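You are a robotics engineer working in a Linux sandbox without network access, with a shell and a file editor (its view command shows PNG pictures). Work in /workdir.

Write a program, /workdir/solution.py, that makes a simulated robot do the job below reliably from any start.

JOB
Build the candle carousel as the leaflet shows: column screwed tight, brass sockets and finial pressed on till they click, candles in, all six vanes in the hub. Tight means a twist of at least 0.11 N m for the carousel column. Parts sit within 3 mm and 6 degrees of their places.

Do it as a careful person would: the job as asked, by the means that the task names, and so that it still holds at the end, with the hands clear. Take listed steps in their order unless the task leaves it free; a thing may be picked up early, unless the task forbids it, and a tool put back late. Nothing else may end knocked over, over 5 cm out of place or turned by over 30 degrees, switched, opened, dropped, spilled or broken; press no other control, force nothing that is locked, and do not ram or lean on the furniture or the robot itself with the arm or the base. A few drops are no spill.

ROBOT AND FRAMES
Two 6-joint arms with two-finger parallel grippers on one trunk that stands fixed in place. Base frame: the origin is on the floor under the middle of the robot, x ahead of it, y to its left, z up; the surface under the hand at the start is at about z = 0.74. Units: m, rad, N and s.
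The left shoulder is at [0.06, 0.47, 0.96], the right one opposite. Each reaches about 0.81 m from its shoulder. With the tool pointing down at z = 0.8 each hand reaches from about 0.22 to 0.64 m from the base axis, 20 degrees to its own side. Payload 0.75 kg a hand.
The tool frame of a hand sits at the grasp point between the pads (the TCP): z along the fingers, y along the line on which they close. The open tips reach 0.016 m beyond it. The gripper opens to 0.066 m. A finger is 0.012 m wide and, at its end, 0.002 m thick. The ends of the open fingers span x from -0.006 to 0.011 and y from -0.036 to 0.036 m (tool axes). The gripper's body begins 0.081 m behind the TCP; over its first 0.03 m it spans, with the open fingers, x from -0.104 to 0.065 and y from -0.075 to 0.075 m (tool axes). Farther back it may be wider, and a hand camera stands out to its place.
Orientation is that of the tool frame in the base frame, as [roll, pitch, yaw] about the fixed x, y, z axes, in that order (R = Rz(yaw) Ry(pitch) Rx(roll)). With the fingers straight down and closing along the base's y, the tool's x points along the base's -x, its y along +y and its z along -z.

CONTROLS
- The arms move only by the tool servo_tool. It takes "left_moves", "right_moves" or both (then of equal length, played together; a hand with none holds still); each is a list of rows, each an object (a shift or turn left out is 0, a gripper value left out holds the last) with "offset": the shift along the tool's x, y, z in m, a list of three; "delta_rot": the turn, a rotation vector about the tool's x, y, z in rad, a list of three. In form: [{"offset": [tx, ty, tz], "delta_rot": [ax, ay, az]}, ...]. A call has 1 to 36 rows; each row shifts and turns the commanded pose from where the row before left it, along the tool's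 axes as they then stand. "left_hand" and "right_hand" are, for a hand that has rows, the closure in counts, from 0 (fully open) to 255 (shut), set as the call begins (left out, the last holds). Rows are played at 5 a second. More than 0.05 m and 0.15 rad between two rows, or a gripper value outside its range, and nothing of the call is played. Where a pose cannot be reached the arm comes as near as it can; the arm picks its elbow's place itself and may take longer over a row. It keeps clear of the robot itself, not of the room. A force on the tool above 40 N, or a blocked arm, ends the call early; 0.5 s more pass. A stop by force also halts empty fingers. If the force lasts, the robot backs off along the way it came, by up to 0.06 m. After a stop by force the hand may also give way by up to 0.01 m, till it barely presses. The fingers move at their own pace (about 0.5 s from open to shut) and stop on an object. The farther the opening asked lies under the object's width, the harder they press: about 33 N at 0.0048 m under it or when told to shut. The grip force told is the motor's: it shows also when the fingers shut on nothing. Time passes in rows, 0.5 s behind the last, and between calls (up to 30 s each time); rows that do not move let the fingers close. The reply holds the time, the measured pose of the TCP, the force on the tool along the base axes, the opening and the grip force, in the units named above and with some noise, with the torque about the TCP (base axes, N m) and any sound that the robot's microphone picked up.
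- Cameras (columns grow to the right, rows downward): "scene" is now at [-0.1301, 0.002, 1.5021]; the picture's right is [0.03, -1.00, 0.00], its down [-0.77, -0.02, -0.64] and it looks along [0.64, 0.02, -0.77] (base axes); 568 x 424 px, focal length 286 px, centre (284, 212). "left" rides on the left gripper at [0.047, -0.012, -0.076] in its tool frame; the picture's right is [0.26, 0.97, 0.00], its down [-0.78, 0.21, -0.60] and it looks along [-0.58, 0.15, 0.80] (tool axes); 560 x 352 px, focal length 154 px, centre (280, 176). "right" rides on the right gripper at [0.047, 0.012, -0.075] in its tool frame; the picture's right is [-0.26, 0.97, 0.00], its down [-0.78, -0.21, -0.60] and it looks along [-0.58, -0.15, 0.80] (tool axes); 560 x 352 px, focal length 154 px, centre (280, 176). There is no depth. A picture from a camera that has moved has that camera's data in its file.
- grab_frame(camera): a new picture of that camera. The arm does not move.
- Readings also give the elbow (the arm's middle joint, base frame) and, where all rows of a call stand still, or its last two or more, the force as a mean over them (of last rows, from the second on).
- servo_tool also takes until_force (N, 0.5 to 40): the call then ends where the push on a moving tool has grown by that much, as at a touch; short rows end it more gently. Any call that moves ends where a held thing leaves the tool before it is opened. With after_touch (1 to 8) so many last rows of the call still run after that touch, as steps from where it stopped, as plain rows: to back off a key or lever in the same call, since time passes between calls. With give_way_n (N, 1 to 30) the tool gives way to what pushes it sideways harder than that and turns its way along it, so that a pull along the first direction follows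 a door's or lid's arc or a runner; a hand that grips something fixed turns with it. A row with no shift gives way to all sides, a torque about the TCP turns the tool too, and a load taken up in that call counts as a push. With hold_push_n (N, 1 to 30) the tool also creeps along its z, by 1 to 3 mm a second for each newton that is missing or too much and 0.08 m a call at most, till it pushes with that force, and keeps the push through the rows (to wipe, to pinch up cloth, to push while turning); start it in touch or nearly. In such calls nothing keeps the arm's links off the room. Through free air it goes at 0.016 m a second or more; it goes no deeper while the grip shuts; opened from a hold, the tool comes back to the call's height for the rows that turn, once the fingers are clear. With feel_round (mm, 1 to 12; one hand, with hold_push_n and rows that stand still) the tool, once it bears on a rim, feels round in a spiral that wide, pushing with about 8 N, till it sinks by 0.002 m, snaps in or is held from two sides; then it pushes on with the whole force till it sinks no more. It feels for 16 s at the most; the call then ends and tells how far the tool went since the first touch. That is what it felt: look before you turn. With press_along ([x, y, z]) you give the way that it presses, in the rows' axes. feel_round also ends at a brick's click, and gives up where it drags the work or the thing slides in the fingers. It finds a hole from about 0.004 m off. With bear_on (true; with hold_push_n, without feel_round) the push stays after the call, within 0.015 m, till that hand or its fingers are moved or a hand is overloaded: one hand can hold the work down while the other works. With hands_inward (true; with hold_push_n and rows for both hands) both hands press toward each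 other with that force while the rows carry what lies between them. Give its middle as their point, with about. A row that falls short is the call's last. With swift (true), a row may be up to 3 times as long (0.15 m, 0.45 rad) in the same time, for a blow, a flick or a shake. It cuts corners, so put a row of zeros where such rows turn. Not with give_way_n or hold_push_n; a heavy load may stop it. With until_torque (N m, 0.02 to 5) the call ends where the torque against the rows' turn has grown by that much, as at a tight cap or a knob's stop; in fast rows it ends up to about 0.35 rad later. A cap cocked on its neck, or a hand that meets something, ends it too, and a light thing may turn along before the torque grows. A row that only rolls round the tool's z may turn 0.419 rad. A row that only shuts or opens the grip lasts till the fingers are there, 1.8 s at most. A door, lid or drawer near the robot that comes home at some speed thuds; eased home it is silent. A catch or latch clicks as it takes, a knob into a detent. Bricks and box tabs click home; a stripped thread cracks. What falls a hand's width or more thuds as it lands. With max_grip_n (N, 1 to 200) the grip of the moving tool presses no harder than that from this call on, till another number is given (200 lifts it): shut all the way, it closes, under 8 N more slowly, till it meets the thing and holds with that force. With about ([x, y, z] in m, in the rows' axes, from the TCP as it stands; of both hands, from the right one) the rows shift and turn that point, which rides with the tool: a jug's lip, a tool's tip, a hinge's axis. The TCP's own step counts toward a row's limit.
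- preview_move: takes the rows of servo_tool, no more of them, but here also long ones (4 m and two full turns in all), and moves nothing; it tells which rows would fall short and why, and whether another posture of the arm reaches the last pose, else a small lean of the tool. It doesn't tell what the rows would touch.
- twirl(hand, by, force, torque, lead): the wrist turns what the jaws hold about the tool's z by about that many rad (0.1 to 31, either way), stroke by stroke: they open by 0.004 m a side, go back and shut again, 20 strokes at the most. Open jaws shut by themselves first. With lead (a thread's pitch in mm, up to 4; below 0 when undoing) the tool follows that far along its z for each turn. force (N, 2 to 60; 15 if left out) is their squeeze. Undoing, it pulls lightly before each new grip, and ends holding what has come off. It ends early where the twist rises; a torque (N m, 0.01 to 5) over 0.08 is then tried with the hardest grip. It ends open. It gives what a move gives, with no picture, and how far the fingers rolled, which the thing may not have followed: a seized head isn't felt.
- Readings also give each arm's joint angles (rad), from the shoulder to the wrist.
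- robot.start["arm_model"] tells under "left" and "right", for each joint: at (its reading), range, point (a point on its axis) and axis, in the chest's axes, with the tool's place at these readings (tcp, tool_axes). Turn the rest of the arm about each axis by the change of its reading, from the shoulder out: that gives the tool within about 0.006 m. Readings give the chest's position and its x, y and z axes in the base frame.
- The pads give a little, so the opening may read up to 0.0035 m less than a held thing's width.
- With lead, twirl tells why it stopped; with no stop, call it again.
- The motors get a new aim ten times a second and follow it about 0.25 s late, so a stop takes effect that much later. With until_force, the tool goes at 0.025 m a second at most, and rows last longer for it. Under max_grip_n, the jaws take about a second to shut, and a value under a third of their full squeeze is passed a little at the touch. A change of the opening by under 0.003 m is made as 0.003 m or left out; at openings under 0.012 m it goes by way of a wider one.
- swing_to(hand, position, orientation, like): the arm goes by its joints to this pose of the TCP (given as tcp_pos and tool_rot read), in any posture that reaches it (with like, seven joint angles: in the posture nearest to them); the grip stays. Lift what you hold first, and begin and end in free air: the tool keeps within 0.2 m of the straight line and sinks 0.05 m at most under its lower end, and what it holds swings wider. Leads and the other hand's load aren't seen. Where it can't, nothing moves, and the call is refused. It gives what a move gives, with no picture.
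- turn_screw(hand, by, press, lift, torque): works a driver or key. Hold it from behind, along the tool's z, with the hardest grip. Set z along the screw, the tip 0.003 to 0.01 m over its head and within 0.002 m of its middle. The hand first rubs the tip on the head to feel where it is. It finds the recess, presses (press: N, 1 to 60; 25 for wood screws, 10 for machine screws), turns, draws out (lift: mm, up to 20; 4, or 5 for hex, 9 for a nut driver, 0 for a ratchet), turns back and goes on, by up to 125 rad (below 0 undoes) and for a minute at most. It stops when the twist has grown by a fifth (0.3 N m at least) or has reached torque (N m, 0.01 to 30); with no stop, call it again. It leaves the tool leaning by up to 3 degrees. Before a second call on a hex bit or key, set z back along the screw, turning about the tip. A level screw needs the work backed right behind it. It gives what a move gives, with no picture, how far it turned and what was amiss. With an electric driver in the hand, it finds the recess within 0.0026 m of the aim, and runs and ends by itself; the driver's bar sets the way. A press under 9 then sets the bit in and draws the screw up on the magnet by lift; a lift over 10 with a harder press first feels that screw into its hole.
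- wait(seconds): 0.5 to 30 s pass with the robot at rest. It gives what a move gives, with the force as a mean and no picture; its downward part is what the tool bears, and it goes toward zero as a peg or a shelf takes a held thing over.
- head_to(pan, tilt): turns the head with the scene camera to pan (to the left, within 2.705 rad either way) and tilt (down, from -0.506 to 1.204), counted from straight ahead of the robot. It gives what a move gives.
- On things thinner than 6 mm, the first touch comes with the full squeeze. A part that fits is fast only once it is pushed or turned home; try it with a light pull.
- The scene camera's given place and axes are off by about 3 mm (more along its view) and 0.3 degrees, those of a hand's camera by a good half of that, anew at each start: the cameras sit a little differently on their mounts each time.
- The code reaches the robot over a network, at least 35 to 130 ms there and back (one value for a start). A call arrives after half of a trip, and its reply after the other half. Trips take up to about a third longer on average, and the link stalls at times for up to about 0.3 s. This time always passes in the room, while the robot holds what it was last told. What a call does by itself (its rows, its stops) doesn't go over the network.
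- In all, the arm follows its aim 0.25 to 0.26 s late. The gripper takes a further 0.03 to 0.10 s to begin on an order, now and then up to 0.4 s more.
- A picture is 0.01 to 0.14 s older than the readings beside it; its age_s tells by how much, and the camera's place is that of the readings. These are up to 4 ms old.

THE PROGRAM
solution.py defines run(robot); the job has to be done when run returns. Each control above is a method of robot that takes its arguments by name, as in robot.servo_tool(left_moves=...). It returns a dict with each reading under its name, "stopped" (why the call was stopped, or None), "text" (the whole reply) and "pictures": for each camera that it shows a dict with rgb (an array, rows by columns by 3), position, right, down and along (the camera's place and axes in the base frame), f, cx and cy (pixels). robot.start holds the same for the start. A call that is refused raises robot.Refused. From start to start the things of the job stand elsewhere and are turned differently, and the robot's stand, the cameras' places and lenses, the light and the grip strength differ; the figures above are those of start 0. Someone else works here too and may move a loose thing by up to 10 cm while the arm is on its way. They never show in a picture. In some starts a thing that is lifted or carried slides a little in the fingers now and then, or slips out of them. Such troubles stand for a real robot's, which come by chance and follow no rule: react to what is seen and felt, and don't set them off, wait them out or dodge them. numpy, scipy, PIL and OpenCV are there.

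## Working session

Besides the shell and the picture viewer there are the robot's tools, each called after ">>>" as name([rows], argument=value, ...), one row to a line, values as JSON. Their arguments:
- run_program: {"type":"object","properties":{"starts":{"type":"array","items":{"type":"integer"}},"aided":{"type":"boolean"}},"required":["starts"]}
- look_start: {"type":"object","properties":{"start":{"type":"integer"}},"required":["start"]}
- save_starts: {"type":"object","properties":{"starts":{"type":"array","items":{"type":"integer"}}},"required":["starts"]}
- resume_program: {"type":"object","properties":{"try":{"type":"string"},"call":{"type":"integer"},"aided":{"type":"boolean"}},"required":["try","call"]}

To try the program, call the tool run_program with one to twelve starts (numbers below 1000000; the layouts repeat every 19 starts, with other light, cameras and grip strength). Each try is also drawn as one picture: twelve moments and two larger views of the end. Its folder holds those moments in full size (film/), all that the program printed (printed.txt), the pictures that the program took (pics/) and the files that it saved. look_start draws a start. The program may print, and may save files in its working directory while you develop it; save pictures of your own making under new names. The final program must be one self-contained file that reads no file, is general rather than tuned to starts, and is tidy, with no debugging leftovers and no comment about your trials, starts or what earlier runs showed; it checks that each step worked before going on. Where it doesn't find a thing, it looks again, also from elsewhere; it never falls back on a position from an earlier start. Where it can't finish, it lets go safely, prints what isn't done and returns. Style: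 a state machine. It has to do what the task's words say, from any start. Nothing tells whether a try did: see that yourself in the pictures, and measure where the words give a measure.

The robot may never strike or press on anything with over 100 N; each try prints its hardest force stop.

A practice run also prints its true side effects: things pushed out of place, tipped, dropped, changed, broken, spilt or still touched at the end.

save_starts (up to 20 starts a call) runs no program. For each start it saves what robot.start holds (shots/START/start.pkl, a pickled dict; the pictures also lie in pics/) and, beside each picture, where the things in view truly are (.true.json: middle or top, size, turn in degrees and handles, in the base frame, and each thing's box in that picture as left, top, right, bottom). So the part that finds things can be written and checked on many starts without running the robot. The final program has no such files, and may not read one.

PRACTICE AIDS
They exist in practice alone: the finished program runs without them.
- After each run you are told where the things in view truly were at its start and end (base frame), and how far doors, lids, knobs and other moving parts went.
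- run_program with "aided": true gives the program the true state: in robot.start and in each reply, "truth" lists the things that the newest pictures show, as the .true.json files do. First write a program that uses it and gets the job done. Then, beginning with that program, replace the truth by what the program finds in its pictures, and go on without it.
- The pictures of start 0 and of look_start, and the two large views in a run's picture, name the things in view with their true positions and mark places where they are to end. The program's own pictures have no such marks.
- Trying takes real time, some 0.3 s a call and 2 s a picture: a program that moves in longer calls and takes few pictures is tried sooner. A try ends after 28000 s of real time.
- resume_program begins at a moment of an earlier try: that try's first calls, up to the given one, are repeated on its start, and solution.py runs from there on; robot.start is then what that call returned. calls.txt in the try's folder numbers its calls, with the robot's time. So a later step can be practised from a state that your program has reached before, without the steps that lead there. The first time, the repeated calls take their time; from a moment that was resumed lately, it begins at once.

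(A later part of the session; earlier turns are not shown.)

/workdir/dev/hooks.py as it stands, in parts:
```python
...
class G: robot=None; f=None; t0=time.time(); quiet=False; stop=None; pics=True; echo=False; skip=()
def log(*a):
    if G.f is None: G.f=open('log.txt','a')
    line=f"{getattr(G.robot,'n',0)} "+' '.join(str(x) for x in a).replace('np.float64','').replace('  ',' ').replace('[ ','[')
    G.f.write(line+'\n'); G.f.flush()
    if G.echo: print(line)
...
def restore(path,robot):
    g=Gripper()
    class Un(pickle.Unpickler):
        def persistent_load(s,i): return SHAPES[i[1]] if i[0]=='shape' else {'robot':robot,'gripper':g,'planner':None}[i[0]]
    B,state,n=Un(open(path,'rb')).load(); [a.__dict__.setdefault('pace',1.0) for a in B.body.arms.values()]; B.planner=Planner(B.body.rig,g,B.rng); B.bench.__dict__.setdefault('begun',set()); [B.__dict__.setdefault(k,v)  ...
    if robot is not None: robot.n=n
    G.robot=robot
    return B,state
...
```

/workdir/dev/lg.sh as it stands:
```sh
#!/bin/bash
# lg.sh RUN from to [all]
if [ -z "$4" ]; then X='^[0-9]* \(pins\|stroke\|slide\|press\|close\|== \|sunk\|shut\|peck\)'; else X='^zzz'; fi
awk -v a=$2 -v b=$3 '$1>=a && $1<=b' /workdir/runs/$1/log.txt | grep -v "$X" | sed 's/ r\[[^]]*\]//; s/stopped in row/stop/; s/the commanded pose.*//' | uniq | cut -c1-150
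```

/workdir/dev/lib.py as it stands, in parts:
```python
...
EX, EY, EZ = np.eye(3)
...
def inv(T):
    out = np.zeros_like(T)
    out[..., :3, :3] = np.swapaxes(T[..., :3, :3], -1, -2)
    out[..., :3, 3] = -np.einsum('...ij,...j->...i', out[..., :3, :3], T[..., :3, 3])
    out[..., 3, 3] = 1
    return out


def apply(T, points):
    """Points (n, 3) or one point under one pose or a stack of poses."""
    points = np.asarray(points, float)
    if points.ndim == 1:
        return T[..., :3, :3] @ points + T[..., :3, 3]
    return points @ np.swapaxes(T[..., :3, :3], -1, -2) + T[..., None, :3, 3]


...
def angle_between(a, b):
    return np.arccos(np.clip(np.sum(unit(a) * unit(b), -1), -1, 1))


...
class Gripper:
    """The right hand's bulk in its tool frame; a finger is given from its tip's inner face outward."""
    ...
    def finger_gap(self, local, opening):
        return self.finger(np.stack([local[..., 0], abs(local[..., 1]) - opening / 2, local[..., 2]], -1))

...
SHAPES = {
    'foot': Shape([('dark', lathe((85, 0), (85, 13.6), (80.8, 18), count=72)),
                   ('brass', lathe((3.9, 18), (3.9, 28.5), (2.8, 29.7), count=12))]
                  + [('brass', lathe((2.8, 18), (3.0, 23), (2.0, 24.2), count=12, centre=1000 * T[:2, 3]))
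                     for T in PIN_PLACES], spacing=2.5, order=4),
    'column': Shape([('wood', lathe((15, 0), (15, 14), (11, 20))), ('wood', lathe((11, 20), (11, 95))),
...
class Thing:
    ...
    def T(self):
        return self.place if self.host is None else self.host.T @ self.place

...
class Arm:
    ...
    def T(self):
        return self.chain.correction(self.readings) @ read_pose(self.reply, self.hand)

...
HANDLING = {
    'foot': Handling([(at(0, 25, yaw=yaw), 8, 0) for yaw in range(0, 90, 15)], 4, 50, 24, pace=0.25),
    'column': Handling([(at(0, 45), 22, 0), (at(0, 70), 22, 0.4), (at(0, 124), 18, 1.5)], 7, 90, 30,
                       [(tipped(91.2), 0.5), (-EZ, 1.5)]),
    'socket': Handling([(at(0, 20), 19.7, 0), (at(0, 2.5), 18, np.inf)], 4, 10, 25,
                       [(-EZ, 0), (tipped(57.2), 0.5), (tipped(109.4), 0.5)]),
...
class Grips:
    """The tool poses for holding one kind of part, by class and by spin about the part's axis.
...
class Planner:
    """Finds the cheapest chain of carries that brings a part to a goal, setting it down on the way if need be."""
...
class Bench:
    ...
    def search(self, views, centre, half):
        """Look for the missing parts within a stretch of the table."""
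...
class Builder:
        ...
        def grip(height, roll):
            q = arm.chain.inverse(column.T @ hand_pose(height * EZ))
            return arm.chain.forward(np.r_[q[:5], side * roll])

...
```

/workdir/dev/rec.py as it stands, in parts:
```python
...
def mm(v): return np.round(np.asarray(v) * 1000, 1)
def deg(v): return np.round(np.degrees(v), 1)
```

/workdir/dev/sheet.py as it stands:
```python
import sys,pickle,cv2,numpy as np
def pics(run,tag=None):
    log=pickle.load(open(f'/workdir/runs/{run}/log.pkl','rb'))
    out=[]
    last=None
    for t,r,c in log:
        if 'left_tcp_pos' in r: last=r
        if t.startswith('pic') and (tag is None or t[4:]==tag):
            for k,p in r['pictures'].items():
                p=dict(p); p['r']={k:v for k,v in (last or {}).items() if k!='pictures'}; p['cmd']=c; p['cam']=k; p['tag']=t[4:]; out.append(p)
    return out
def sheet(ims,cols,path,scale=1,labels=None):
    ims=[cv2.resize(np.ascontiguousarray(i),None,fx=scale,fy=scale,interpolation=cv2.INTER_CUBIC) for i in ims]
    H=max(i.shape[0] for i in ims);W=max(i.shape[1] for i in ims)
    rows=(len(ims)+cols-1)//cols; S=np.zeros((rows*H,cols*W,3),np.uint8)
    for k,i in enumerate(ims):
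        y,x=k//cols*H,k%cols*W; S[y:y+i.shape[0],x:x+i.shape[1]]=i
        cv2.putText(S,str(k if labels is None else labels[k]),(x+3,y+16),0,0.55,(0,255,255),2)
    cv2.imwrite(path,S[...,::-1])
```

View /workdir/v/a.png

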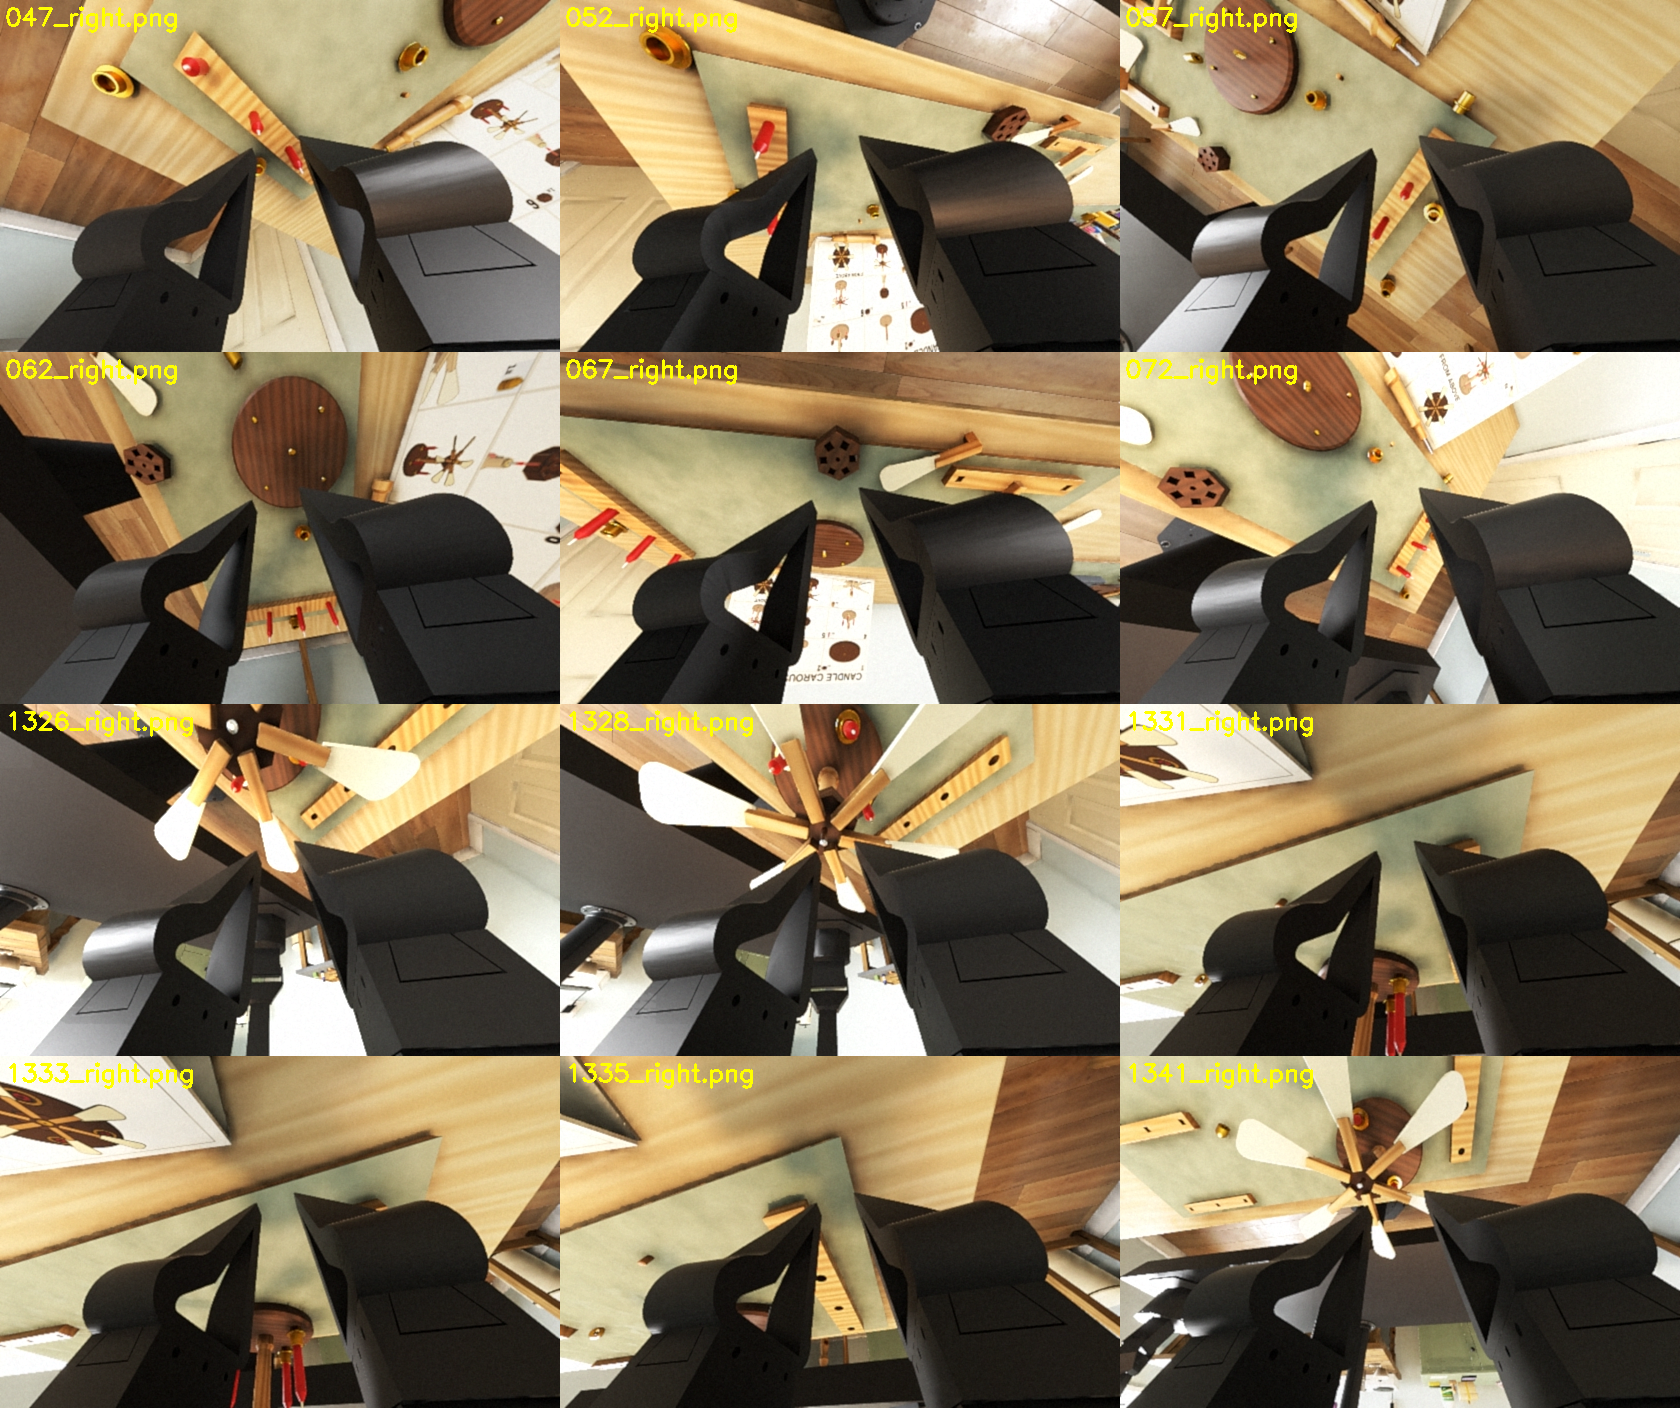

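```bash
cd /workdir/dev; ./lg.sh 048_start54 1085 1300 all | grep -vE "audit|==" | cut -c1-150 | head -120
```

```text
1086 held 0.35 55 d[-0.  0. -0.1] w 9.7 TRUE d[3.6 -0.4 -2.2] tilt 11/3 yaw 107/111
1086 depth -1.3 [1.9 0. -3.8]
1086 spin 0.7 17 d[0.2 -1.6 0.1] TRUE d[0.7 1.5 1.3] tilt 2/0 yaw 169/-70
1089 peck [0.2 -0.8] [0.5 -0.8 -0.2] tool [-0.7 0.2 0.5]
1095 held 0.29 55 d[-0.  0. -0.2] w 9.7 TRUE d[4.1 -0.7 -1.7] tilt 12/4 yaw 107/111
1095 depth -0.2 [2.1 0. -4.1]
1095 spin 0.68 21 d[0.3 -1.2 0.2] TRUE d[0.6 1.1 1.2] tilt 2/0 yaw 168/-72
1106 peck [-0.8 -0.2] [-0.1 -0.2 -0.3] tool [-0.1 -0.2 0.1]
1112 held 0.31 55 d[-0.  0. -0.3] w 9.7 TRUE d[4.1 -1.2 -1.7] tilt 13/5 yaw 104/108
1112 depth -0.3 [2.3 0. -4.5]
1112 spin 0.64 22 d[0.2 -1.6 0.1] TRUE d[0.7 1.5 2.3] tilt 2/0 yaw 167/-73
1117 peck [0.5 -1.5] [1.7 -1.9 0. ] tool [-2.  1.  1.2]
1123 held 0.32 54 d[-0.2 0. -0.3] w 9.7 TRUE d[3.5 -0.2 -1.7] tilt 11/3 yaw 103/107
1123 depth 0.0 [2.2 0. -4.4]
1123 spin 0.64 22 d[0. -0.9 0.1] TRUE d[0.9 0.8 2.3] tilt 3/0 yaw 166/-73
1130 held 0.41 55 d[-0.3 0. -0.4] w 9.7 TRUE d[3.6 -0.6 -2. ] tilt 11/3 yaw 103/106
1130 built hub 0.68 212 d[0. -0.1 0. ] TRUE d[0.9 -0.  2.1] tilt 3/0 yaw 166/-73
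1138 peck [-0.2 -1.8] [0.3 -2.  0.1] tool [-1.7 -0.3 1.1]
1144 held 0.33 54 d[0.  0. -0.1] w 9.7 TRUE d[3.6 -0.8 -1.5] tilt 11/3 yaw 103/107
1144 depth 0.1 [2.2 0. -4.3]
1144 spin 0.69 19 d[0.1 -0.7 0.2] TRUE d[0.8 0.6 1.9] tilt 3/0 yaw 165/-76
1150 peck [-1.2 -0.2] [-2.5 0.8 -0.3] tool [1.3 -2.1 -0.7]
1153 held 0.34 54 d[-0.1 0. -0.1] w 9.7 TRUE d[3.4 -0.3 -1.8] tilt 10/3 yaw 103/106
1153 depth -0.3 [2.3 0. -4.6]
1153 spin 0.76 16 d[0.1 -1.1 0.1] TRUE d[0.7 1.1 2. ] tilt 3/0 yaw 163/-77
1156 peck [-1.2 -0.5] [-0.8 -1.  0.1] tool [-0.6 -1.1 0.4]
1159 held 0.31 54 d[0.1 0. -0.1] w 9.7 TRUE d[3.9 -1.1 -1.8] tilt 11/3 yaw 103/106
1159 depth 0.1 [2.3 0. -4.5]
1159 spin 0.66 20 d[0. -0.8 0.2] TRUE d[0.9 0.8 1.9] tilt 3/0 yaw 163/-78
1171 peck [1.5 0.5] [1.2 0.3 -0.2] tool [-0.  1.2 0. ]
1177 held 0.33 54 d[-0.2 0. -0.1] w 9.7 TRUE d[3.4 -0.8 -2. ] tilt 10/3 yaw 103/106
1177 depth -0.2 [2.4 0. -4.7]
1177 spin 0.61 21 d[0.2 -0.9 -0. ] TRUE d[0.7 0.9 2.1] tilt 2/0 yaw 163/-77
1188 peck [0.5 2.5] [0.  3.5 -0.3] tool [2.9 0.8 -1.7]
1193 held 0.31 54 d[-0.1 0. -0.1] w 9.7 TRUE d[2.9 -0.8 -2.3] tilt 10/2 yaw 99/102
1193 depth -0.3 [2.5 0. -5. ]
1193 spin 0.76 14 d[0. -1.3 0.1] TRUE d[0.9 0.3 1. ] tilt 2/0 yaw 163/-76
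1200 held 0.25 54 d[-0.2 0. -0.3] w 9.7 TRUE d[4.2 -0.4 -1.6] tilt 11/4 yaw 99/103
1200 built hub 0.7 207 d[0.2 -0.1 -0. ] TRUE d[0.6 -0.9 1.1] tilt 2/0 yaw 163/-76
1209 peck [0. -2.8] [-0.2 -2.7 0.2] tool [-2.2 -0.8 1.4]
1215 held 0.33 54 d[-0.1 0. -0.3] w 9.7 TRUE d[3.5 -0.7 -1.7] tilt 11/3 yaw 100/104
1215 depth 0.2 [2.4 0. -4.8]
1215 spin 0.59 19 d[-0.2 -0.4 -0. ] TRUE d[0.8 -0.5 1.2] tilt 2/0 yaw 162/-80
1226 peck [-1.5 0.5] [-1.2 0.2 -0.1] tool [0.4 -1.1 -0.2]
1231 held 0.33 54 d[-0.2 0.1 -0.2] w 9.7 TRUE d[3.9 -0.3 -2.2] tilt 10/2 yaw 100/104
1231 depth -0.1 [2.5 0. -4.9]
1231 spin 0.64 18 d[-0.2 -1.2 0. ] TRUE d[0.9 0.3 1.1] tilt 2/0 yaw 162/-77
1237 peck [1.5 -0.5] [1.3 -1.1 0.1] tool [-1.2 1.  0.7]
1243 held 0.29 54 d[-0.1 0. -0.3] w 9.7 TRUE d[3.3 -0.4 -2.2] tilt 10/3 yaw 100/104
1243 depth 0.1 [2.4 0. -4.8]
1243 spin 0.61 22 d[0. -0.6 0. ] TRUE d[0.6 -0.3 1.1] tilt 2/0 yaw 161/-80
1252 peck [1. 2.] [-0.1 3.5 -4.3] tool [3.  0.5 -1.8]
1253 slide 4.0 [-0.5 0.8 4. ] [3.62 -4.43 5.96]
1255 sunk 2.6 [0.81 -0.8  4.68]
1262 built hub 0.66 78 d[0.1 -1. -0. ] TRUE d[0.5 0. 1.1] tilt 2/0 yaw 159/-81
1262 check vane 0.15 176 d[-0.2 0.3 -0.7] TRUE d[63.1 -24.1 -0.8] tilt 5/3 yaw 39/99
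1274 mat 0.47 729 d[0.4 -0.6 -0. ]
1274 built foot 0.55 1123 d[0.1 0.6 -0.9] TRUE d[0.4 -0.6 1.3] tilt 0/0 yaw 171/-9
1274 built hub 0.55 514 d[-0.7 -0.5 -0.7] TRUE d[1.1 -0.1 1.9] tilt 2/0 yaw 159/-81
1274 align vane 0.54 460 -0.2
1297 mat 0.5 989 d[0.2 0. -0. ]
1297 found [('vane', (1.47))] of 1
1297 plan vane NONE
1297 plan vane 1.8 w9.8 L23@[20 245]t3(0.4) L23(0.6)
```

```bash
cd /workdir/dev; awk '$1>=1025 && $1<=1086' ../runs/048_start54/log.txt | cut -c1-170; ls ../runs/048_start54/n | awk -F_ '$1>=1025 && $1<=1090' | tr '\n' ' '
```

```text
1028 built hub 0.63 72 d[0.4 -0.3 -0. ] r[-0.  0. -1.3] TRUE d[1.1 -1.3 1.1] tilt 2/0 yaw 169/-71
1028 check vane 0.64 162 d[-0.1 0.5 0.7] r[-1.6 1.6 1. ] TRUE d[1.3 -0.6 -0.8] tilt 5/3 yaw -11/-11
1028 == choose vane 2027s
1028 plan vane 1.9 w9.8 L23@[-135 245]t3(0.5) L23(0.4)
1028 == approach vane 2027s
1036 refit vane [(1.24), (1.19)] d[-0.9 0.1 -0.4] r[1.4 0.4 -0.3]
1036 plan vane 1.0 w9.8 L23@[-136 245]t3(-0.4) L23(0.4)
1036 == grasp vane 2039s
1041 close 0.6 0.61 d[-0.3 0. -0. ] r[0.3 0.2 0.1]
1043 shut [-0.7 -0.5 -0.5] width 9.7 9.8
1043 == lift vane 2050s
1047 lift [1.1 -0.1 45.1] [-0.72 0.05 -3.6 ]
1048 held 0.13 59 d[0.3 -0.  0.2] r[0. 0.1 0. ] w 9.7 TRUE d[4.4 -3.3 2.1] tilt 1/3 yaw -2/1
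1048 == mount vane 2063s
1054 held 0.44 54 d[2.4 0. 3.4] r[-0.  9.2 -0. ] w 9.7 TRUE d[4.  0.7 -2.4] tilt 1/7 yaw 105/109
1054 built hub 0.64 208 d[0.2 -1.2 -0.3] r[-0.  0.  1.9] TRUE d[0.9 -0.1 1.4] tilt 2/0 yaw 169/-69
1054 audit vane False 0.12 250 d[-0.1 0.  0.5] r[-0.  0.  0.4] TRUE d[-44.6 -14.8 48.5] tilt 1/3 yaw 105/111
1066 peck [0. 0.] [0.1 -1.8 -2.2] tool [-1.4 -0.5 0.9]
1072 held 0.33 55 d[0.2 0. -0. ] r[0. -0.2 0. ] w 9.7 TRUE d[4.1 -0.5 -2.2] tilt 10/3 yaw 106/110
1072 depth -2.2 [1.2 0. -2.4]
1072 spin 0.68 19 d[-0.1 -1.  0.1] r[-0. -0. -2.5] TRUE d[1. 0.8 2.3] tilt 2/0 yaw 169/-72
1080 peck [0.5 -0.5] [0.5 -0.5 -1.3] tool [-0.6 0.3 0.4]
1086 held 0.35 55 d[-0.  0. -0.1] r[0. -0.5 -0. ] w 9.7 TRUE d[3.6 -0.4 -2.2] tilt 11/3 yaw 107/111
1086 depth -1.3 [1.9 0. -3.8]
1086 spin 0.7 17 d[0.2 -1.6 0.1] r[-0. -0. -0.4] TRUE d[0.7 1.5 1.3] tilt 2/0 yaw 169/-70
1028_built.jpg 1028_check.jpg 1036_refit.jpg 1041_close.jpg 1048_held.jpg 1054_built.jpg 1054_held.jpg 1072_held.jpg 1086_held.jpg 
```

```bash
cd /workdir; python3 - <<'E'
import cv2,glob,numpy as np
sel=['1048_held','1054_held','1072_held','1130_held']
ims=[cv2.resize(cv2.imread(f'runs/048_start54/n/{n}.jpg'),(450,450)) for n in sel]
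cv2.imwrite('v/a.png',np.vstack([np.hstack(ims[:2]),np.hstack(ims[2:])]))
E
awk '$1>=1255 && $1<=1420' runs/048_start54/log.txt | grep -E "audit vane|plan|found|align|check|refit" | cut -c1-170
```

```text
1258 == check vane 2443s
1262 check vane 0.15 176 d[-0.2 0.3 -0.7] r[-0.2 1.1 -0.1] TRUE d[63.1 -24.1 -0.8] tilt 5/3 yaw 39/99
1274 align vane 0.54 460 -0.2
1274 audit vane False 0.1 313 d[0.1 -0.7 0.1] r[-0. -0. -0.3] TRUE d[114.2 17.6  0.9] tilt 4/3 yaw -21/-141
1274 audit vane False 0.11 560 d[-1.2 0.9 0.3] r[-0. 0. -0.] TRUE d[114.8 17.4 -0.1] tilt 5/3 yaw 39/159
1274 audit vane True 0.09 574 d[-0.3 2.3 0.2] r[0. -0.  0.1] TRUE d[63.6 -24.3 -0.1] tilt 5/3 yaw 39/99
1274 audit vane True 0.55 458 d[0.4 -0.1 -0.5] r[-0.1 0.  0.3] TRUE d[1.9 -0.8 -0.1] tilt 5/3 yaw 39/39
1274 audit vane True 0.52 442 d[0.2 0.1 -0.2] r[-0.1 0.1 0.1] TRUE d[1.4 -0.7 0.9] tilt 4/3 yaw -21/-21
1274 audit vane False 0.09 367 d[0.4 -0.5 0. ] r[-0. -0. -0.1] TRUE d[52.5 41.  0.9] tilt 4/3 yaw -21/-81
1297 found [('vane', (1.47))] of 1
1297 plan vane NONE
1297 plan vane 1.8 w9.8 L23@[20 245]t3(0.4) L23(0.6)
1305 refit vane [(1.29), (0.97)] d[-1.1 0.8 -0.6] r[1.5 -0.3 -0.1]
1305 plan vane 0.9 w9.8 L22@[19 246]t2(-0.6) L23(0.6)
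1334 plan vane 4.2 w9.8 L22@[-50 119]t2(0.2) L23(3.1)
1340 refit vane [(1.01), (1.45)] d[5.8 -1.3 -0.3] r[-20.5 25.2  1.1]
1340 plan vane 7.7 w9.8 L34@[-44 118]t34(1.2) L30@[0 -8]t30(0.9) L48@[0 -8]t30(1.5) L33(0.8)
1365 plan vane 2.8 w9.8 L48@[-1 -8]t30(1.5) L33(0.8)
1371 refit vane [(1.17), (1.16)] d[-0.6 -0.2 -0.5] r[-4.3 -3.4 0.2]
1371 plan vane 2.1 w9.8 L51@[-1 -9]t35(0.8) L33(0.8)
1391 audit vane False 0.12 208 d[-0.2 -1.9 0.2] r[-0. -0. -0.9] TRUE d[63.6 -24.4 -0.9] tilt 5/3 yaw 38/99
1410 == check vane 2739s
1414 check vane 0.66 148 d[0.1 0.3 -0.1] r[-0.8 0.7 0.4] TRUE d[0.8 0.2 0.1] tilt 4/3 yaw 97/97
1414 plan vane NONE
1414 plan vane 8.8 w9.8 L21@[68 400]t18(1.4) L34@[-116 -13]t30(1.1) R33@[-116 -13]t30(1.3) R27(0.5)
1420 refit vane [(1.43)] d[-0.6 0.8 -1.5] r[0. -1.  0.1]
1420 plan vane 7.9 w9.8 L27@[67 400]t17(0.3) L41@[-116 -13]t30(1.4) R33@[-116 -13]t30(1.3) R27(0.5)
```

View /workdir/v/a.png

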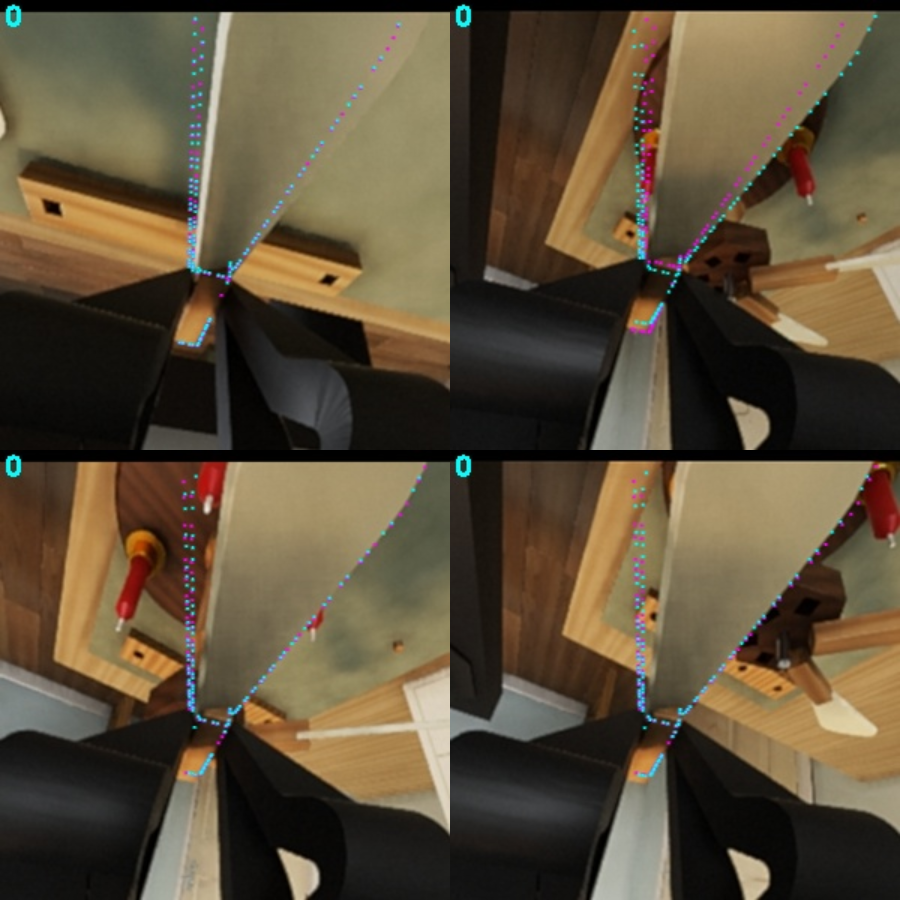

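```bash
cd /workdir/dev; cat t_held.py; cat > t_x.py <<'E'
import glob,re
for f in sorted(glob.glob('/workdir/runs/04[458]_start*/log.txt')):
    o=[]; st=''; first=False
    for l in open(f):
        w=l.split()
        if len(w)>3 and w[1]=='==': 
            first=w[2]=='mount' and st=='lift' and w[3]=='vane'; st=w[2]; kind=w[3]
        if first and w[1]=='held':
            m=re.search(r'w ([\d.]+) TRUE.*tilt (\d+)/(\d+) yaw (-?\d+)/(-?\d+)',l); first=False
            if m: o.append([f"{w[2]}/w{m[1]}/t{int(m[2])-int(m[3])}/y{(int(m[4])-int(m[5])+180)%360-180}",0])
        if len(w)>1 and w[1]=='peck' and kind=='vane' and o: o[-1][1]+=1
    print(f[14:25],*[f'{a}:{b}' for a,b in o])
E
python3 t_x.py; sed -n '/^def refine/,$p' m3_shape.py
```

```text
from ds import *
D=pickle.load(open('/tmp/held.pkl','rb'))
for s,n,kind,held,lens,T,t in D:
    if not t: continue
    shape=SHAPES[kind]
    a=refine(shape,held,[lens],reach=(4,3,2,1.5,1.2),spread=(0.001,0.0001,0.001,0.003,0.02,0.003))
    b=find_held(shape,held,lens,-T[2,:3]); pad=apply(inv(held),Gripper.TIP)
    d=lambda x:f"{x.score:.2f} d{mm(t['centre']-apply(T@x.T,shape.middle)).round()} t{deg(angle_between((T@x.T)[:3,2],EZ)):.0f}"
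    if b.score>a.score+.01 or a.score<.42: print(s,n,kind[:2],'true',t['tilt'],d(a),*(['|',d(b),mm(apply(b.T,pad)-Gripper.TIP)[::2],deg(rotvec(b.T@inv(held))[1])] if b.score>a.score+.01 else []))
044_start22 0.6/w9.0/t2/y0:1 0.55/w8.7/t1/y0:1 0.66/w9.0/t1/y0:1 0.62/w9.0/t1/y0:1 0.65/w9.0/t1/y0:1 0.74/w9.0/t1/y0:1 0.69/w9.0/t2/y0:1 0.64/w9.0/t0/y0:1
044_start32 0.42/w8.7/t0/y0:1 0.45/w8.7/t1/y0:1 0.44/w8.7/t0/y0:1 0.52/w8.7/t1/y0:1 0.34/w8.7/t0/y0:1 0.61/w8.7/t1/y0:1
044_start35 0.59/w8.6/t0/y0:1 0.23/w10.1/t1/y-5:1 0.65/w8.6/t1/y0:1 0.7/w8.6/t-1/y0:1 0.62/w8.6/t1/y0:1 0.65/w8.6/t0/y0:1
044_start40 0.65/w8.9/t0/y0:1 0.55/w8.9/t1/y0:1 0.68/w8.9/t0/y0:1 0.61/w8.9/t0/y0:1 0.56/w8.9/t0/y0:1 0.64/w8.9/t0/y0:1
044_start43 0.52/w9.0/t0/y0:1 0.51/w9.0/t1/y0:1 0.56/w9.0/t1/y-1:1 0.72/w9.0/t1/y0:1 0.49/w9.0/t1/y-1:1 0.6/w9.0/t1/y-1:1
044_start48 0.51/w9.0/t0/y1:1 0.32/w9.0/t0/y0:1 0.62/w9.0/t0/y0:1 0.62/w9.0/t1/y0:1 0.6/w9.0/t1/y0:1 0.72/w9.0/t0/y0:1
045_start36 0.49/w8.8/t0/y0:1 0.59/w8.8/t0/y-1:1 0.61/w8.8/t1/y0:1 0.73/w8.8/t1/y-1:1 0.76/w8.8/t1/y0:2 0.7/w8.8/t1/y-1:2
045_start37 0.5/w9.0/t0/y0:1 0.43/w9.0/t-1/y-1:1 0.58/w9.0/t0/y0:1 0.49/w9.0/t-1/y-1:1 0.52/w9.0/t0/y0:1 0.54/w9.0/t0/y0:3
045_start38 0.57/w8.8/t0/y0:2 0.49/w8.8/t1/y0:1 0.69/w8.8/t0/y0:1 0.65/w8.8/t0/y0:1 0.63/w8.8/t0/y1:2 0.45/w8.8/t1/y1:3
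045_start39 0.7/w8.8/t-1/y1:1 0.6/w8.8/t0/y1:1 0.56/w8.8/t0/y0:3 0.51/w8.8/t0/y1:1 0.77/w8.8/t-1/y0:1 0.73/w8.8/t0/y0:1
045_start42 0.53/w8.9/t0/y0:1 0.59/w8.9/t1/y0:1 0.5/w8.9/t0/y0:1 0.47/w8.9/t-2/y-1:6 0.7/w8.9/t1/y1:2 0.51/w8.9/t1/y0:7
045_start44 0.63/w8.8/t0/y0:1 0.53/w8.8/t0/y0:1 0.5/w8.8/t0/y-1:2 0.69/w8.8/t0/y0:1 0.65/w8.8/t0/y0:1 0.54/w8.8/t1/y-1:4
045_start45 0.63/w8.9/t0/y-1:1 0.51/w8.9/t0/y0:1 0.64/w8.9/t1/y-1:1 0.76/w8.9/t0/y0:1 0.55/w8.9/t1/y-2:1 0.65/w8.9/t0/y-1:2
048_start50 0.53/w8.9/t-1/y-1:1 0.53/w8.9/t0/y-1:1 0.43/w8.9/t0/y0:1 0.52/w8.9/t1/y-1:1 0.52/w8.9/t0/y-1:1 0.58/w8.9/t0/y0:1
048_start54 0.58/w8.8/t0/y0:1 0.65/w8.8/t1/y-1:1 0.44/w9.7/t-6/y-4:14 0.62/w8.8/t0/y0:1 0.72/w8.8/t0/y-1:5 0.53/w8.8/t0/y-1:1 0.59/w8.8/t1/y-1:1
048_start55 0.41/w8.9/t0/y0:2 0.54/w8.9/t0/y0:1 0.56/w8.9/t0/y-1:1 0.6/w8.9/t1/y0:2 0.59/w8.9/t0/y-1:1 0.63/w8.9/t1/y0:2
048_start58 0.47/w8.9/t0/y0:1 0.5/w8.9/t0/y1:1 0.56/w8.9/t0/y1:2 0.68/w8.9/t0/y1:1 0.62/w8.9/t1/y0:1 0.6/w8.9/t1/y1:4
048_start61 0.61/w8.9/t0/y0:1 0.71/w8.9/t1/y0:3 0.63/w8.9/t0/y0:1 0.66/w8.9/t0/y0:1 0.67/w8.9/t-1/y1:2 0.7/w8.9/t0/y0:1
048_start64 0.57/w8.9/t1/y0:2 0.56/w8.9/t1/y-1:2 0.62/w8.9/t0/y0:1 0.63/w8.9/t1/y0:1 0.7/w8.9/t1/y0:1 0.43/w8.9/t2/y-1:3
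048_start69 0.61/w8.8/t0/y0:3 0.58/w8.8/t0/y-1:5 0.64/w8.8/t0/y0:1 0.59/w8.8/t0/y-1:1 0.66/w8.8/t0/y0:1 0.69/w8.8/t0/y0:3
def refine(shape, T, views, others=(), riders=(), reach=(4, 3, 2, 1.5, 1.2), spread=(0.01, 0.2)):
    """Pull a shape, with its riders (shape, place), onto the pictures' edges. It moves about its
    middle; `spread` (m and rad, one figure each or one for each base axis) holds it to the first guess."""
    first, stiffness = T, np.diag(np.repeat(spread, 6 // len(spread)) ** -2.0)
    for step, width in enumerate(tuple(reach) + (reach[-1],)):
        centre, parts = apply(T, shape.middle), [(shape, T)] + [(rider, T @ place) for rider, place in riders]
        H, b, (hit, total) = map(sum, zip(*(edge_terms(parts, centre, view, others, width) for view in views)))
        if step == len(reach):
            return Fit(T, hit / (total + 1e-6), total, H)
        away = np.r_[centre - apply(first, shape.middle), rotvec(T @ inv(first))]
        move = np.linalg.solve(H + stiffness, b - stiffness @ away)
        T = shift(move[:3]) @ turned(T, move[3:], centre)


def polish(rig, views, bodies):
    """Calibrate further on the edges of level bodies: things that lie at a known height."""
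    first, prior = rig.errors(), 0.15 * rig.information + np.diag(rig.SPREAD ** -2)
    stiffness = np.diag(np.array([0.05, 0.05, 0.0003, 0.0003, 0.0003, 0.2]) ** -2)
    heights = [body[0].T[2, 3] for body in bodies]
    for width in (10, 8, 6, 5, 4, 3, 2.5, 2, 1.5, 1.5, 1.2, 1.2):
        shifts, turns = rig.rates(views)
        H, b, terms = prior.copy(), prior @ (first - rig.errors()), []
        for body, height in zip(bodies, heights):
            T = body[0].T
            own, mixed = stiffness.copy(), np.zeros((6, len(first)))
            pull = stiffness @ np.r_[0, 0, height - T[2, 3], arc(T[:3, 2], EZ)]
            for view, d_eye, d_turn in zip(views, shifts, turns):
                Hv, bv, _ = edge_terms([(thing.shape, thing.T) for thing in body], T[:3, 3], view, (), width)
                D = -np.c_[d_eye + np.cross(d_turn, T[:3, 3] - view.eye), d_turn].T
                own, mixed, pull = own + Hv, mixed + Hv @ D, pull + bv
                H, b = H + D.T @ Hv @ D, b + D.T @ bv
            terms.append(np.linalg.solve(own, np.c_[pull, mixed]))
            H, b = H - mixed.T @ terms[-1][:, 1:], b - mixed.T @ terms[-1][:, 0]
        change = np.linalg.solve(H, b)
        rig.adopt(rig.errors() + change, views)
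        for body, term in zip(bodies, terms):
            move = term[:, 0] - term[:, 1:] @ change
            body[0].place = shift(move[:3]) @ turned(body[0].T, move[3:])
```

```bash
cd /workdir/dev; cat > t_x.py <<'E'
import glob,re,collections
D=collections.defaultdict(collections.Counter)
for f in sorted(glob.glob('/workdir/runs/04[458]_start*/log.txt')):
    for l in open(f):
        w=l.split()
        if len(w)>3 and w[1]=='==': kind=w[3]
        if len(w)>3 and w[1]=='plan': rough='ROUGH' in l
        if len(w)>3 and w[1]=='shut' and not rough:
            d=round(float(w[-2])-float(w[-1]),1); D[kind,w[-1]][d]+=1
            if kind=='vane' and d>-.5: print(f[14:25],l.strip())
for k,v in sorted(D.items()): print(k,sorted(v.items()))
E
python3 t_x.py; cat ds.py | head -40
```

```text
044_start35 859 shut [0.5 -0.9 0.8] width 9.7 9.8
044_start35 925 shut [-0.6 -0.4 0.2] width 9.7 9.8
044_start43 1058 shut [0.2 0.8 0. ] width 9.9 9.8
044_start48 947 shut [-0.6 -0.1 0.1] width 10.2 9.8
048_start54 1043 shut [-0.7 -0.5 -0.5] width 9.7 9.8
048_start54 1313 shut [-0.2 0.4 -0.2] width 9.9 9.8
048_start69 1395 shut [0.7 -0.9 0. ] width 9.5 9.8
('candle', '13.0') [(-1.4, 1), (-1.3, 1), (-1.2, 49), (-1.1, 37), (-1.0, 9), (-0.8, 3)]
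('column', '18.0') [(-1.4, 2), (-1.3, 1), (-1.2, 2)]
('column', '22.0') [(-1.6, 2), (-1.5, 9), (-1.4, 7), (-1.3, 8), (-1.2, 2)]
('finial', '15.2') [(-0.6, 1), (-0.5, 15), (-0.4, 9), (-0.3, 12), (-0.2, 6), (-0.1, 6), (0.0, 1)]
('foot', '8.0') [(-1.2, 3), (-1.1, 5), (-1.0, 10), (-0.9, 2)]
('hub', '47.7') [(-1.1, 1), (-1.0, 5), (-0.9, 14), (-0.8, 5), (-0.7, 4)]
('socket', '19.7') [(-3.2, 3), (-2.9, 1), (-1.6, 2), (-1.5, 11), (-1.4, 17), (-1.3, 25), (-1.2, 26), (-1.1, 32), (-1.0, 22), (-0.9, 4), (-0.8, 5)]
('vane', '11.5') [(-0.8, 1), (-0.7, 8), (-0.6, 3)]
('vane', '8.0') [(-1.2, 2)]
('vane', '9.8') [(-1.2, 7), (-1.1, 2), (-1.0, 61), (-0.9, 82), (-0.8, 61), (-0.7, 2), (-0.6, 1), (-0.3, 1), (-0.1, 3), (0.1, 2), (0.4, 1)]
"""datasets of recorded views"""
from hooks import *
import glob
G.pics=False; G.f=open('/dev/null','w')
class Stub:
    def __init__(s,r): s.r=r
    def grab_frame(s,camera): return s.r
def events(run,tag,count):
    """yields (n,B,views,truth,line) for log lines starting with tag"""
    L={}
    for l in open(f'/workdir/runs/{run}/log.txt'):
        if l.split(' ',1)[-1].startswith(tag): L.setdefault(int(l.split()[0]),l.strip())
    ck=sorted(glob.glob(f'/workdir/runs/{run}/s/*.pkl')); ns=[int(os.path.basename(c)[:4]) for c in ck]
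    f=open(f'/workdir/runs/{run}/calls.pkl','rb'); i=-1; pics=[]; last=None
    while L and i<max(L):
        try: n,k,r=pickle.load(f)
        except Exception: break
        i+=1
        if not isinstance(r,dict): continue
        if 'left_tcp_pos' in r: last=r
        if n=='grab_frame': pics=pics[-13:]+[(k['camera'],r,last)]
        if i in L:
            js=[j for j in range(len(ns)) if ns[j]<i or (tag=='held' and ns[j]==i and 'mount' in ck[j])]
            B,st=restore(ck[js[-1]],None); views=[]; B.state=st
            for cam,r,rep in pics[-count:]:
                p=r['pictures'][cam]
                if p['rgb'].ndim<3: p['rgb']=cv2.imdecode(p['rgb'],cv2.IMREAD_COLOR)
                arm=B.body.arms[cam]; arm.note(rep); arm.robot=Stub(r)
                if rep[cam+'_grip_force']<3: arm.load=None
                views.append(arm.look()); arm.robot=None
            tr={}
            for _,r,rep in pics[-count:]:
                for t in (r.get('truth') or rep['truth']): tr[(t['name'],tuple(np.round(np.array(t['centre'])/.004)))]=t
            yield i,B,views,list(tr.values()),L[i]
def pictures(run,a,b,at=None):
    """(B,views,truth): hand pictures of calls a..b, with the state of the last checkpoint up to `at`"""
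    ck=sorted(glob.glob(f'/workdir/runs/{run}/s/*.pkl')); ck=[c for c in ck if int(os.path.basename(c)[:4])<=(at or b)] or ck[:1]
    B,st=restore(ck[-1],None); views=[]; tr={}
    with open(f'/workdir/runs/{run}/calls.pkl','rb') as f:
        for i in range(b+1):
```

```bash
cd /workdir/dev; cat > t_x.py <<'E'
from hooks import *
import glob
class R: n=0; Refused=KeyError
G.pics=False; G.f=open('/dev/null','w'); g=Gripper(); Planner.__init__=lambda *a:None; Gripper.__init__=lambda s:None
C=collections.defaultdict(list)
for f in sorted(glob.glob('/workdir/runs/04[458]_start*/log.txt')):
    st=''
    for l in open(f):
        w=l.split()
        if len(w)>3 and w[1]=='==':
            if w[2]=='mount' and st=='lift' and w[3]=='vane':
                B,_=restore(f[:-7]+f's/{int(w[0]):04d}_mount.pkl',R); L=B.leg
                pad=apply(L.grip,Gripper.TIP-.004*EZ); key=(round(pad[0]*1000),round(deg(np.arctan2(L.grip[0,2],-L.grip[2,2]))),int(round(L.grip[1,1])))
                sk=SHAPES['vane'].skin; loc=apply(inv(L.grip),sk[abs(sk[:,1])>.0052]); gap=g.finger_gap(loc,.0089).min()
                C[key+(round(float(gap)*1000,1),)].append(f"{mm(B.arm.opening)}"+('r' if angle_between(B.part.T[:3,2],EZ)<.12 else '')+B.arm.hand[0].upper())
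            st=w[2]
for k,v in sorted(C.items()): print(k,len(v),*[x for x in v if float(x.rstrip('rLR'))>9.2], '| racked',sum('r' in x for x in v))
E
python3 t_x.py
```

```text
(14, -40, -1, 2.4) 2 | racked 2
(14, -40, 1, 1.0) 1 | racked 1
(14, -30, -1, 5.9) 3 | racked 0
(14, -30, 1, 4.1) 4 | racked 2
(14, -20, 1, 7.1) 2 | racked 0
(14, -10, -1, 11.4) 1 | racked 0
(14, -10, 1, 10.2) 1 | racked 0
(14, 0, -1, 13.3) 4 | racked 0
(14, 0, 1, 12.4) 30 | racked 0
(14, 10, 1, 14.3) 2 | racked 0
(14, 20, 1, 15.3) 8 | racked 0
(14, 30, 1, 15.7) 2 | racked 0
(25, -20, -1, 0.0) 1 9.7rL | racked 1
(25, -20, 1, -1.0) 5 9.7rL 10.1L 9.6rL 9.9rL | racked 3
(25, -10, -1, 1.4) 1 | racked 0
(25, -10, 1, 1.0) 1 | racked 0
(25, 0, 1, 2.0) 15 | racked 12
(25, 10, -1, 4.0) 2 | racked 0
(25, 10, 1, 3.6) 30 | racked 5
(25, 20, 1, 4.1) 5 | racked 1
(25, 30, 1, 4.2) 4 | racked 0
(25, 40, 1, 4.6) 2 | racked 0
```

```bash
cd /workdir/dev; cat > t_x.py <<'E'
from hooks import *
g=Gripper()
for kind in HANDLING:
    gr=Grips(g,kind); o=[]
    for P,w,m in zip(gr.poses[:,0],gr.widths,gr.mounting):
        loc=apply(inv(P),SHAPES[kind].skin); loc=loc[abs(loc[:,1])>w/2+.0004]
        gap=g.finger_gap(loc,w-.001).min(initial=1)
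        if gap<.0016: o.append(f"{mm(apply(P,Gripper.TIP-.004*EZ)).round()}p{deg(np.arccos(-P[2,2])):.0f}w{mm(w)}:{mm(gap)}"+'m'*int(np.isfinite(m)))
    print(kind,len(gr.widths),len(o),*o)
E
python3 t_x.py | sed 's/  */ /g'
```

```text
foot 58 24 [ 0. 0. 25.]p30w8.0:1.399999976158142m [ 0. 0. 25.]p30w8.0:1.399999976158142m [ 0. 0. 25.]p45w8.0:1.0m [ 0. 0. 25.]p45w8.0:1.0m [ 0. 0. 25.]p60w8.0:1.0 [ 0. 0. 25.]p60w8.0:1.0 [ 0. 0. 25.]p45w8.0:1.399999976158142m [ 0. 0. 25.]p45w8.0:1.399999976158142m [ 0. 0. 25.]p60w8.0:1.0 [ 0. 0. 25.]p60w8.0:1.0 [ 0. 0. 25.]p45w8.0:1.0m [ 0. 0. 25.]p45w8.0:1.0m [ 0. 0. 25.]p30w8.0:1.0m [ 0. 0. 25.]p30w8.0:1.0m [ 0. 0. 25.]p45w8.0:1.0m [ 0. 0. 25.]p45w8.0:1.0m [ 0. 0. 25.]p60w8.0:1.0 [ 0. 0. 25.]p60w8.0:1.0 [ 0. 0. 25.]p30w8.0:1.0m [ 0. 0. 25.]p30w8.0:1.0m [ 0. 0. 25.]p45w8.0:1.0m [ 0. 0. 25.]p45w8.0:1.0m [ 0. 0. 25.]p60w8.0:1.399999976158142 [ 0. 0. 25.]p60w8.0:1.399999976158142
column 58 12 [ 2. 0. 47.]p135w22.0:1.399999976158142 [ 2. 0. 48.]p150w22.0:0.0 [ 1. 0. 48.]p165w22.0:-1.0 [ 1. 0. 48.]p165w22.0:-1.0 [ 0. 0. 48.]p180w22.0:-1.0 [ 0. 0. 48.]p180w22.0:-1.0 [ 2. 0. 67.]p30w22.0:0.0 [ 1. 0. 73.]p165w22.0:1.0 [ 1. 0. 73.]p165w22.0:1.0 [ 0. 0. 73.]p180w22.0:1.0 [ 0. 0. 73.]p180w22.0:1.0 [ 3. 0. 126.]p120w18.0:1.0
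socket 18 6 [ 0. 0. 20.]p90w19.7:1.399999976158142 [ 0. 0. 20.]p90w19.7:1.0 [0. 0. 2.]p165w18.0:0.0 [0. 0. 2.]p165w18.0:0.0 [0. 0. 2.]p180w18.0:1.0 [0. 0. 2.]p180w18.0:1.0
candle 52 0
hub 26 0
vane 193 26 [14. 0. 6.]p140w9.8:1.0 [14. 0. 6.]p130w9.8:1.0 [14. 0. 6.]p130w9.8:0.0 [14. 0. 6.]p50w9.8:-0.699999988079071 [14. 0. 6.]p50w9.8:0.0 [14. 0. 6.]p40w9.8:1.0m [25. 0. 6.]p170w9.8:1.0 [25. 0. 6.]p160w9.8:0.0 [25. 0. 6.]p160w9.8:-0.4000000059604645 [25. 0. 6.]p150w9.8:-0.4000000059604645 [25. 0. 6.]p20w9.8:-1.0m [25. 0. 6.]p20w9.8:0.0m [25. 0. 6.]p10w9.8:1.0m [25. 0. 6.]p10w9.8:1.399999976158142m [25. 0. 6.]p90w11.5:1.0 [25. 0. 6.]p90w11.5:1.0 [25. 0. 6.]p90w11.5:1.0 [25. 0. 6.]p90w11.5:1.0 [25. 0. 6.]p90w11.5:1.0 [25. 0. 6.]p90w11.5:1.399999976158142 [25. 0. 6.]p90w11.5:1.0m [ 0. 0. -8.]p110w8.0:1.0 [ 0. 0. -8.]p100w8.0:1.0 [ 0. 0. -8.]p100w8.0:1.0 [ 0. 0. -8.]p100w8.0:1.399999976158142 [ 0. 0. -8.]p110w8.0:1.0
finial 26 0
```

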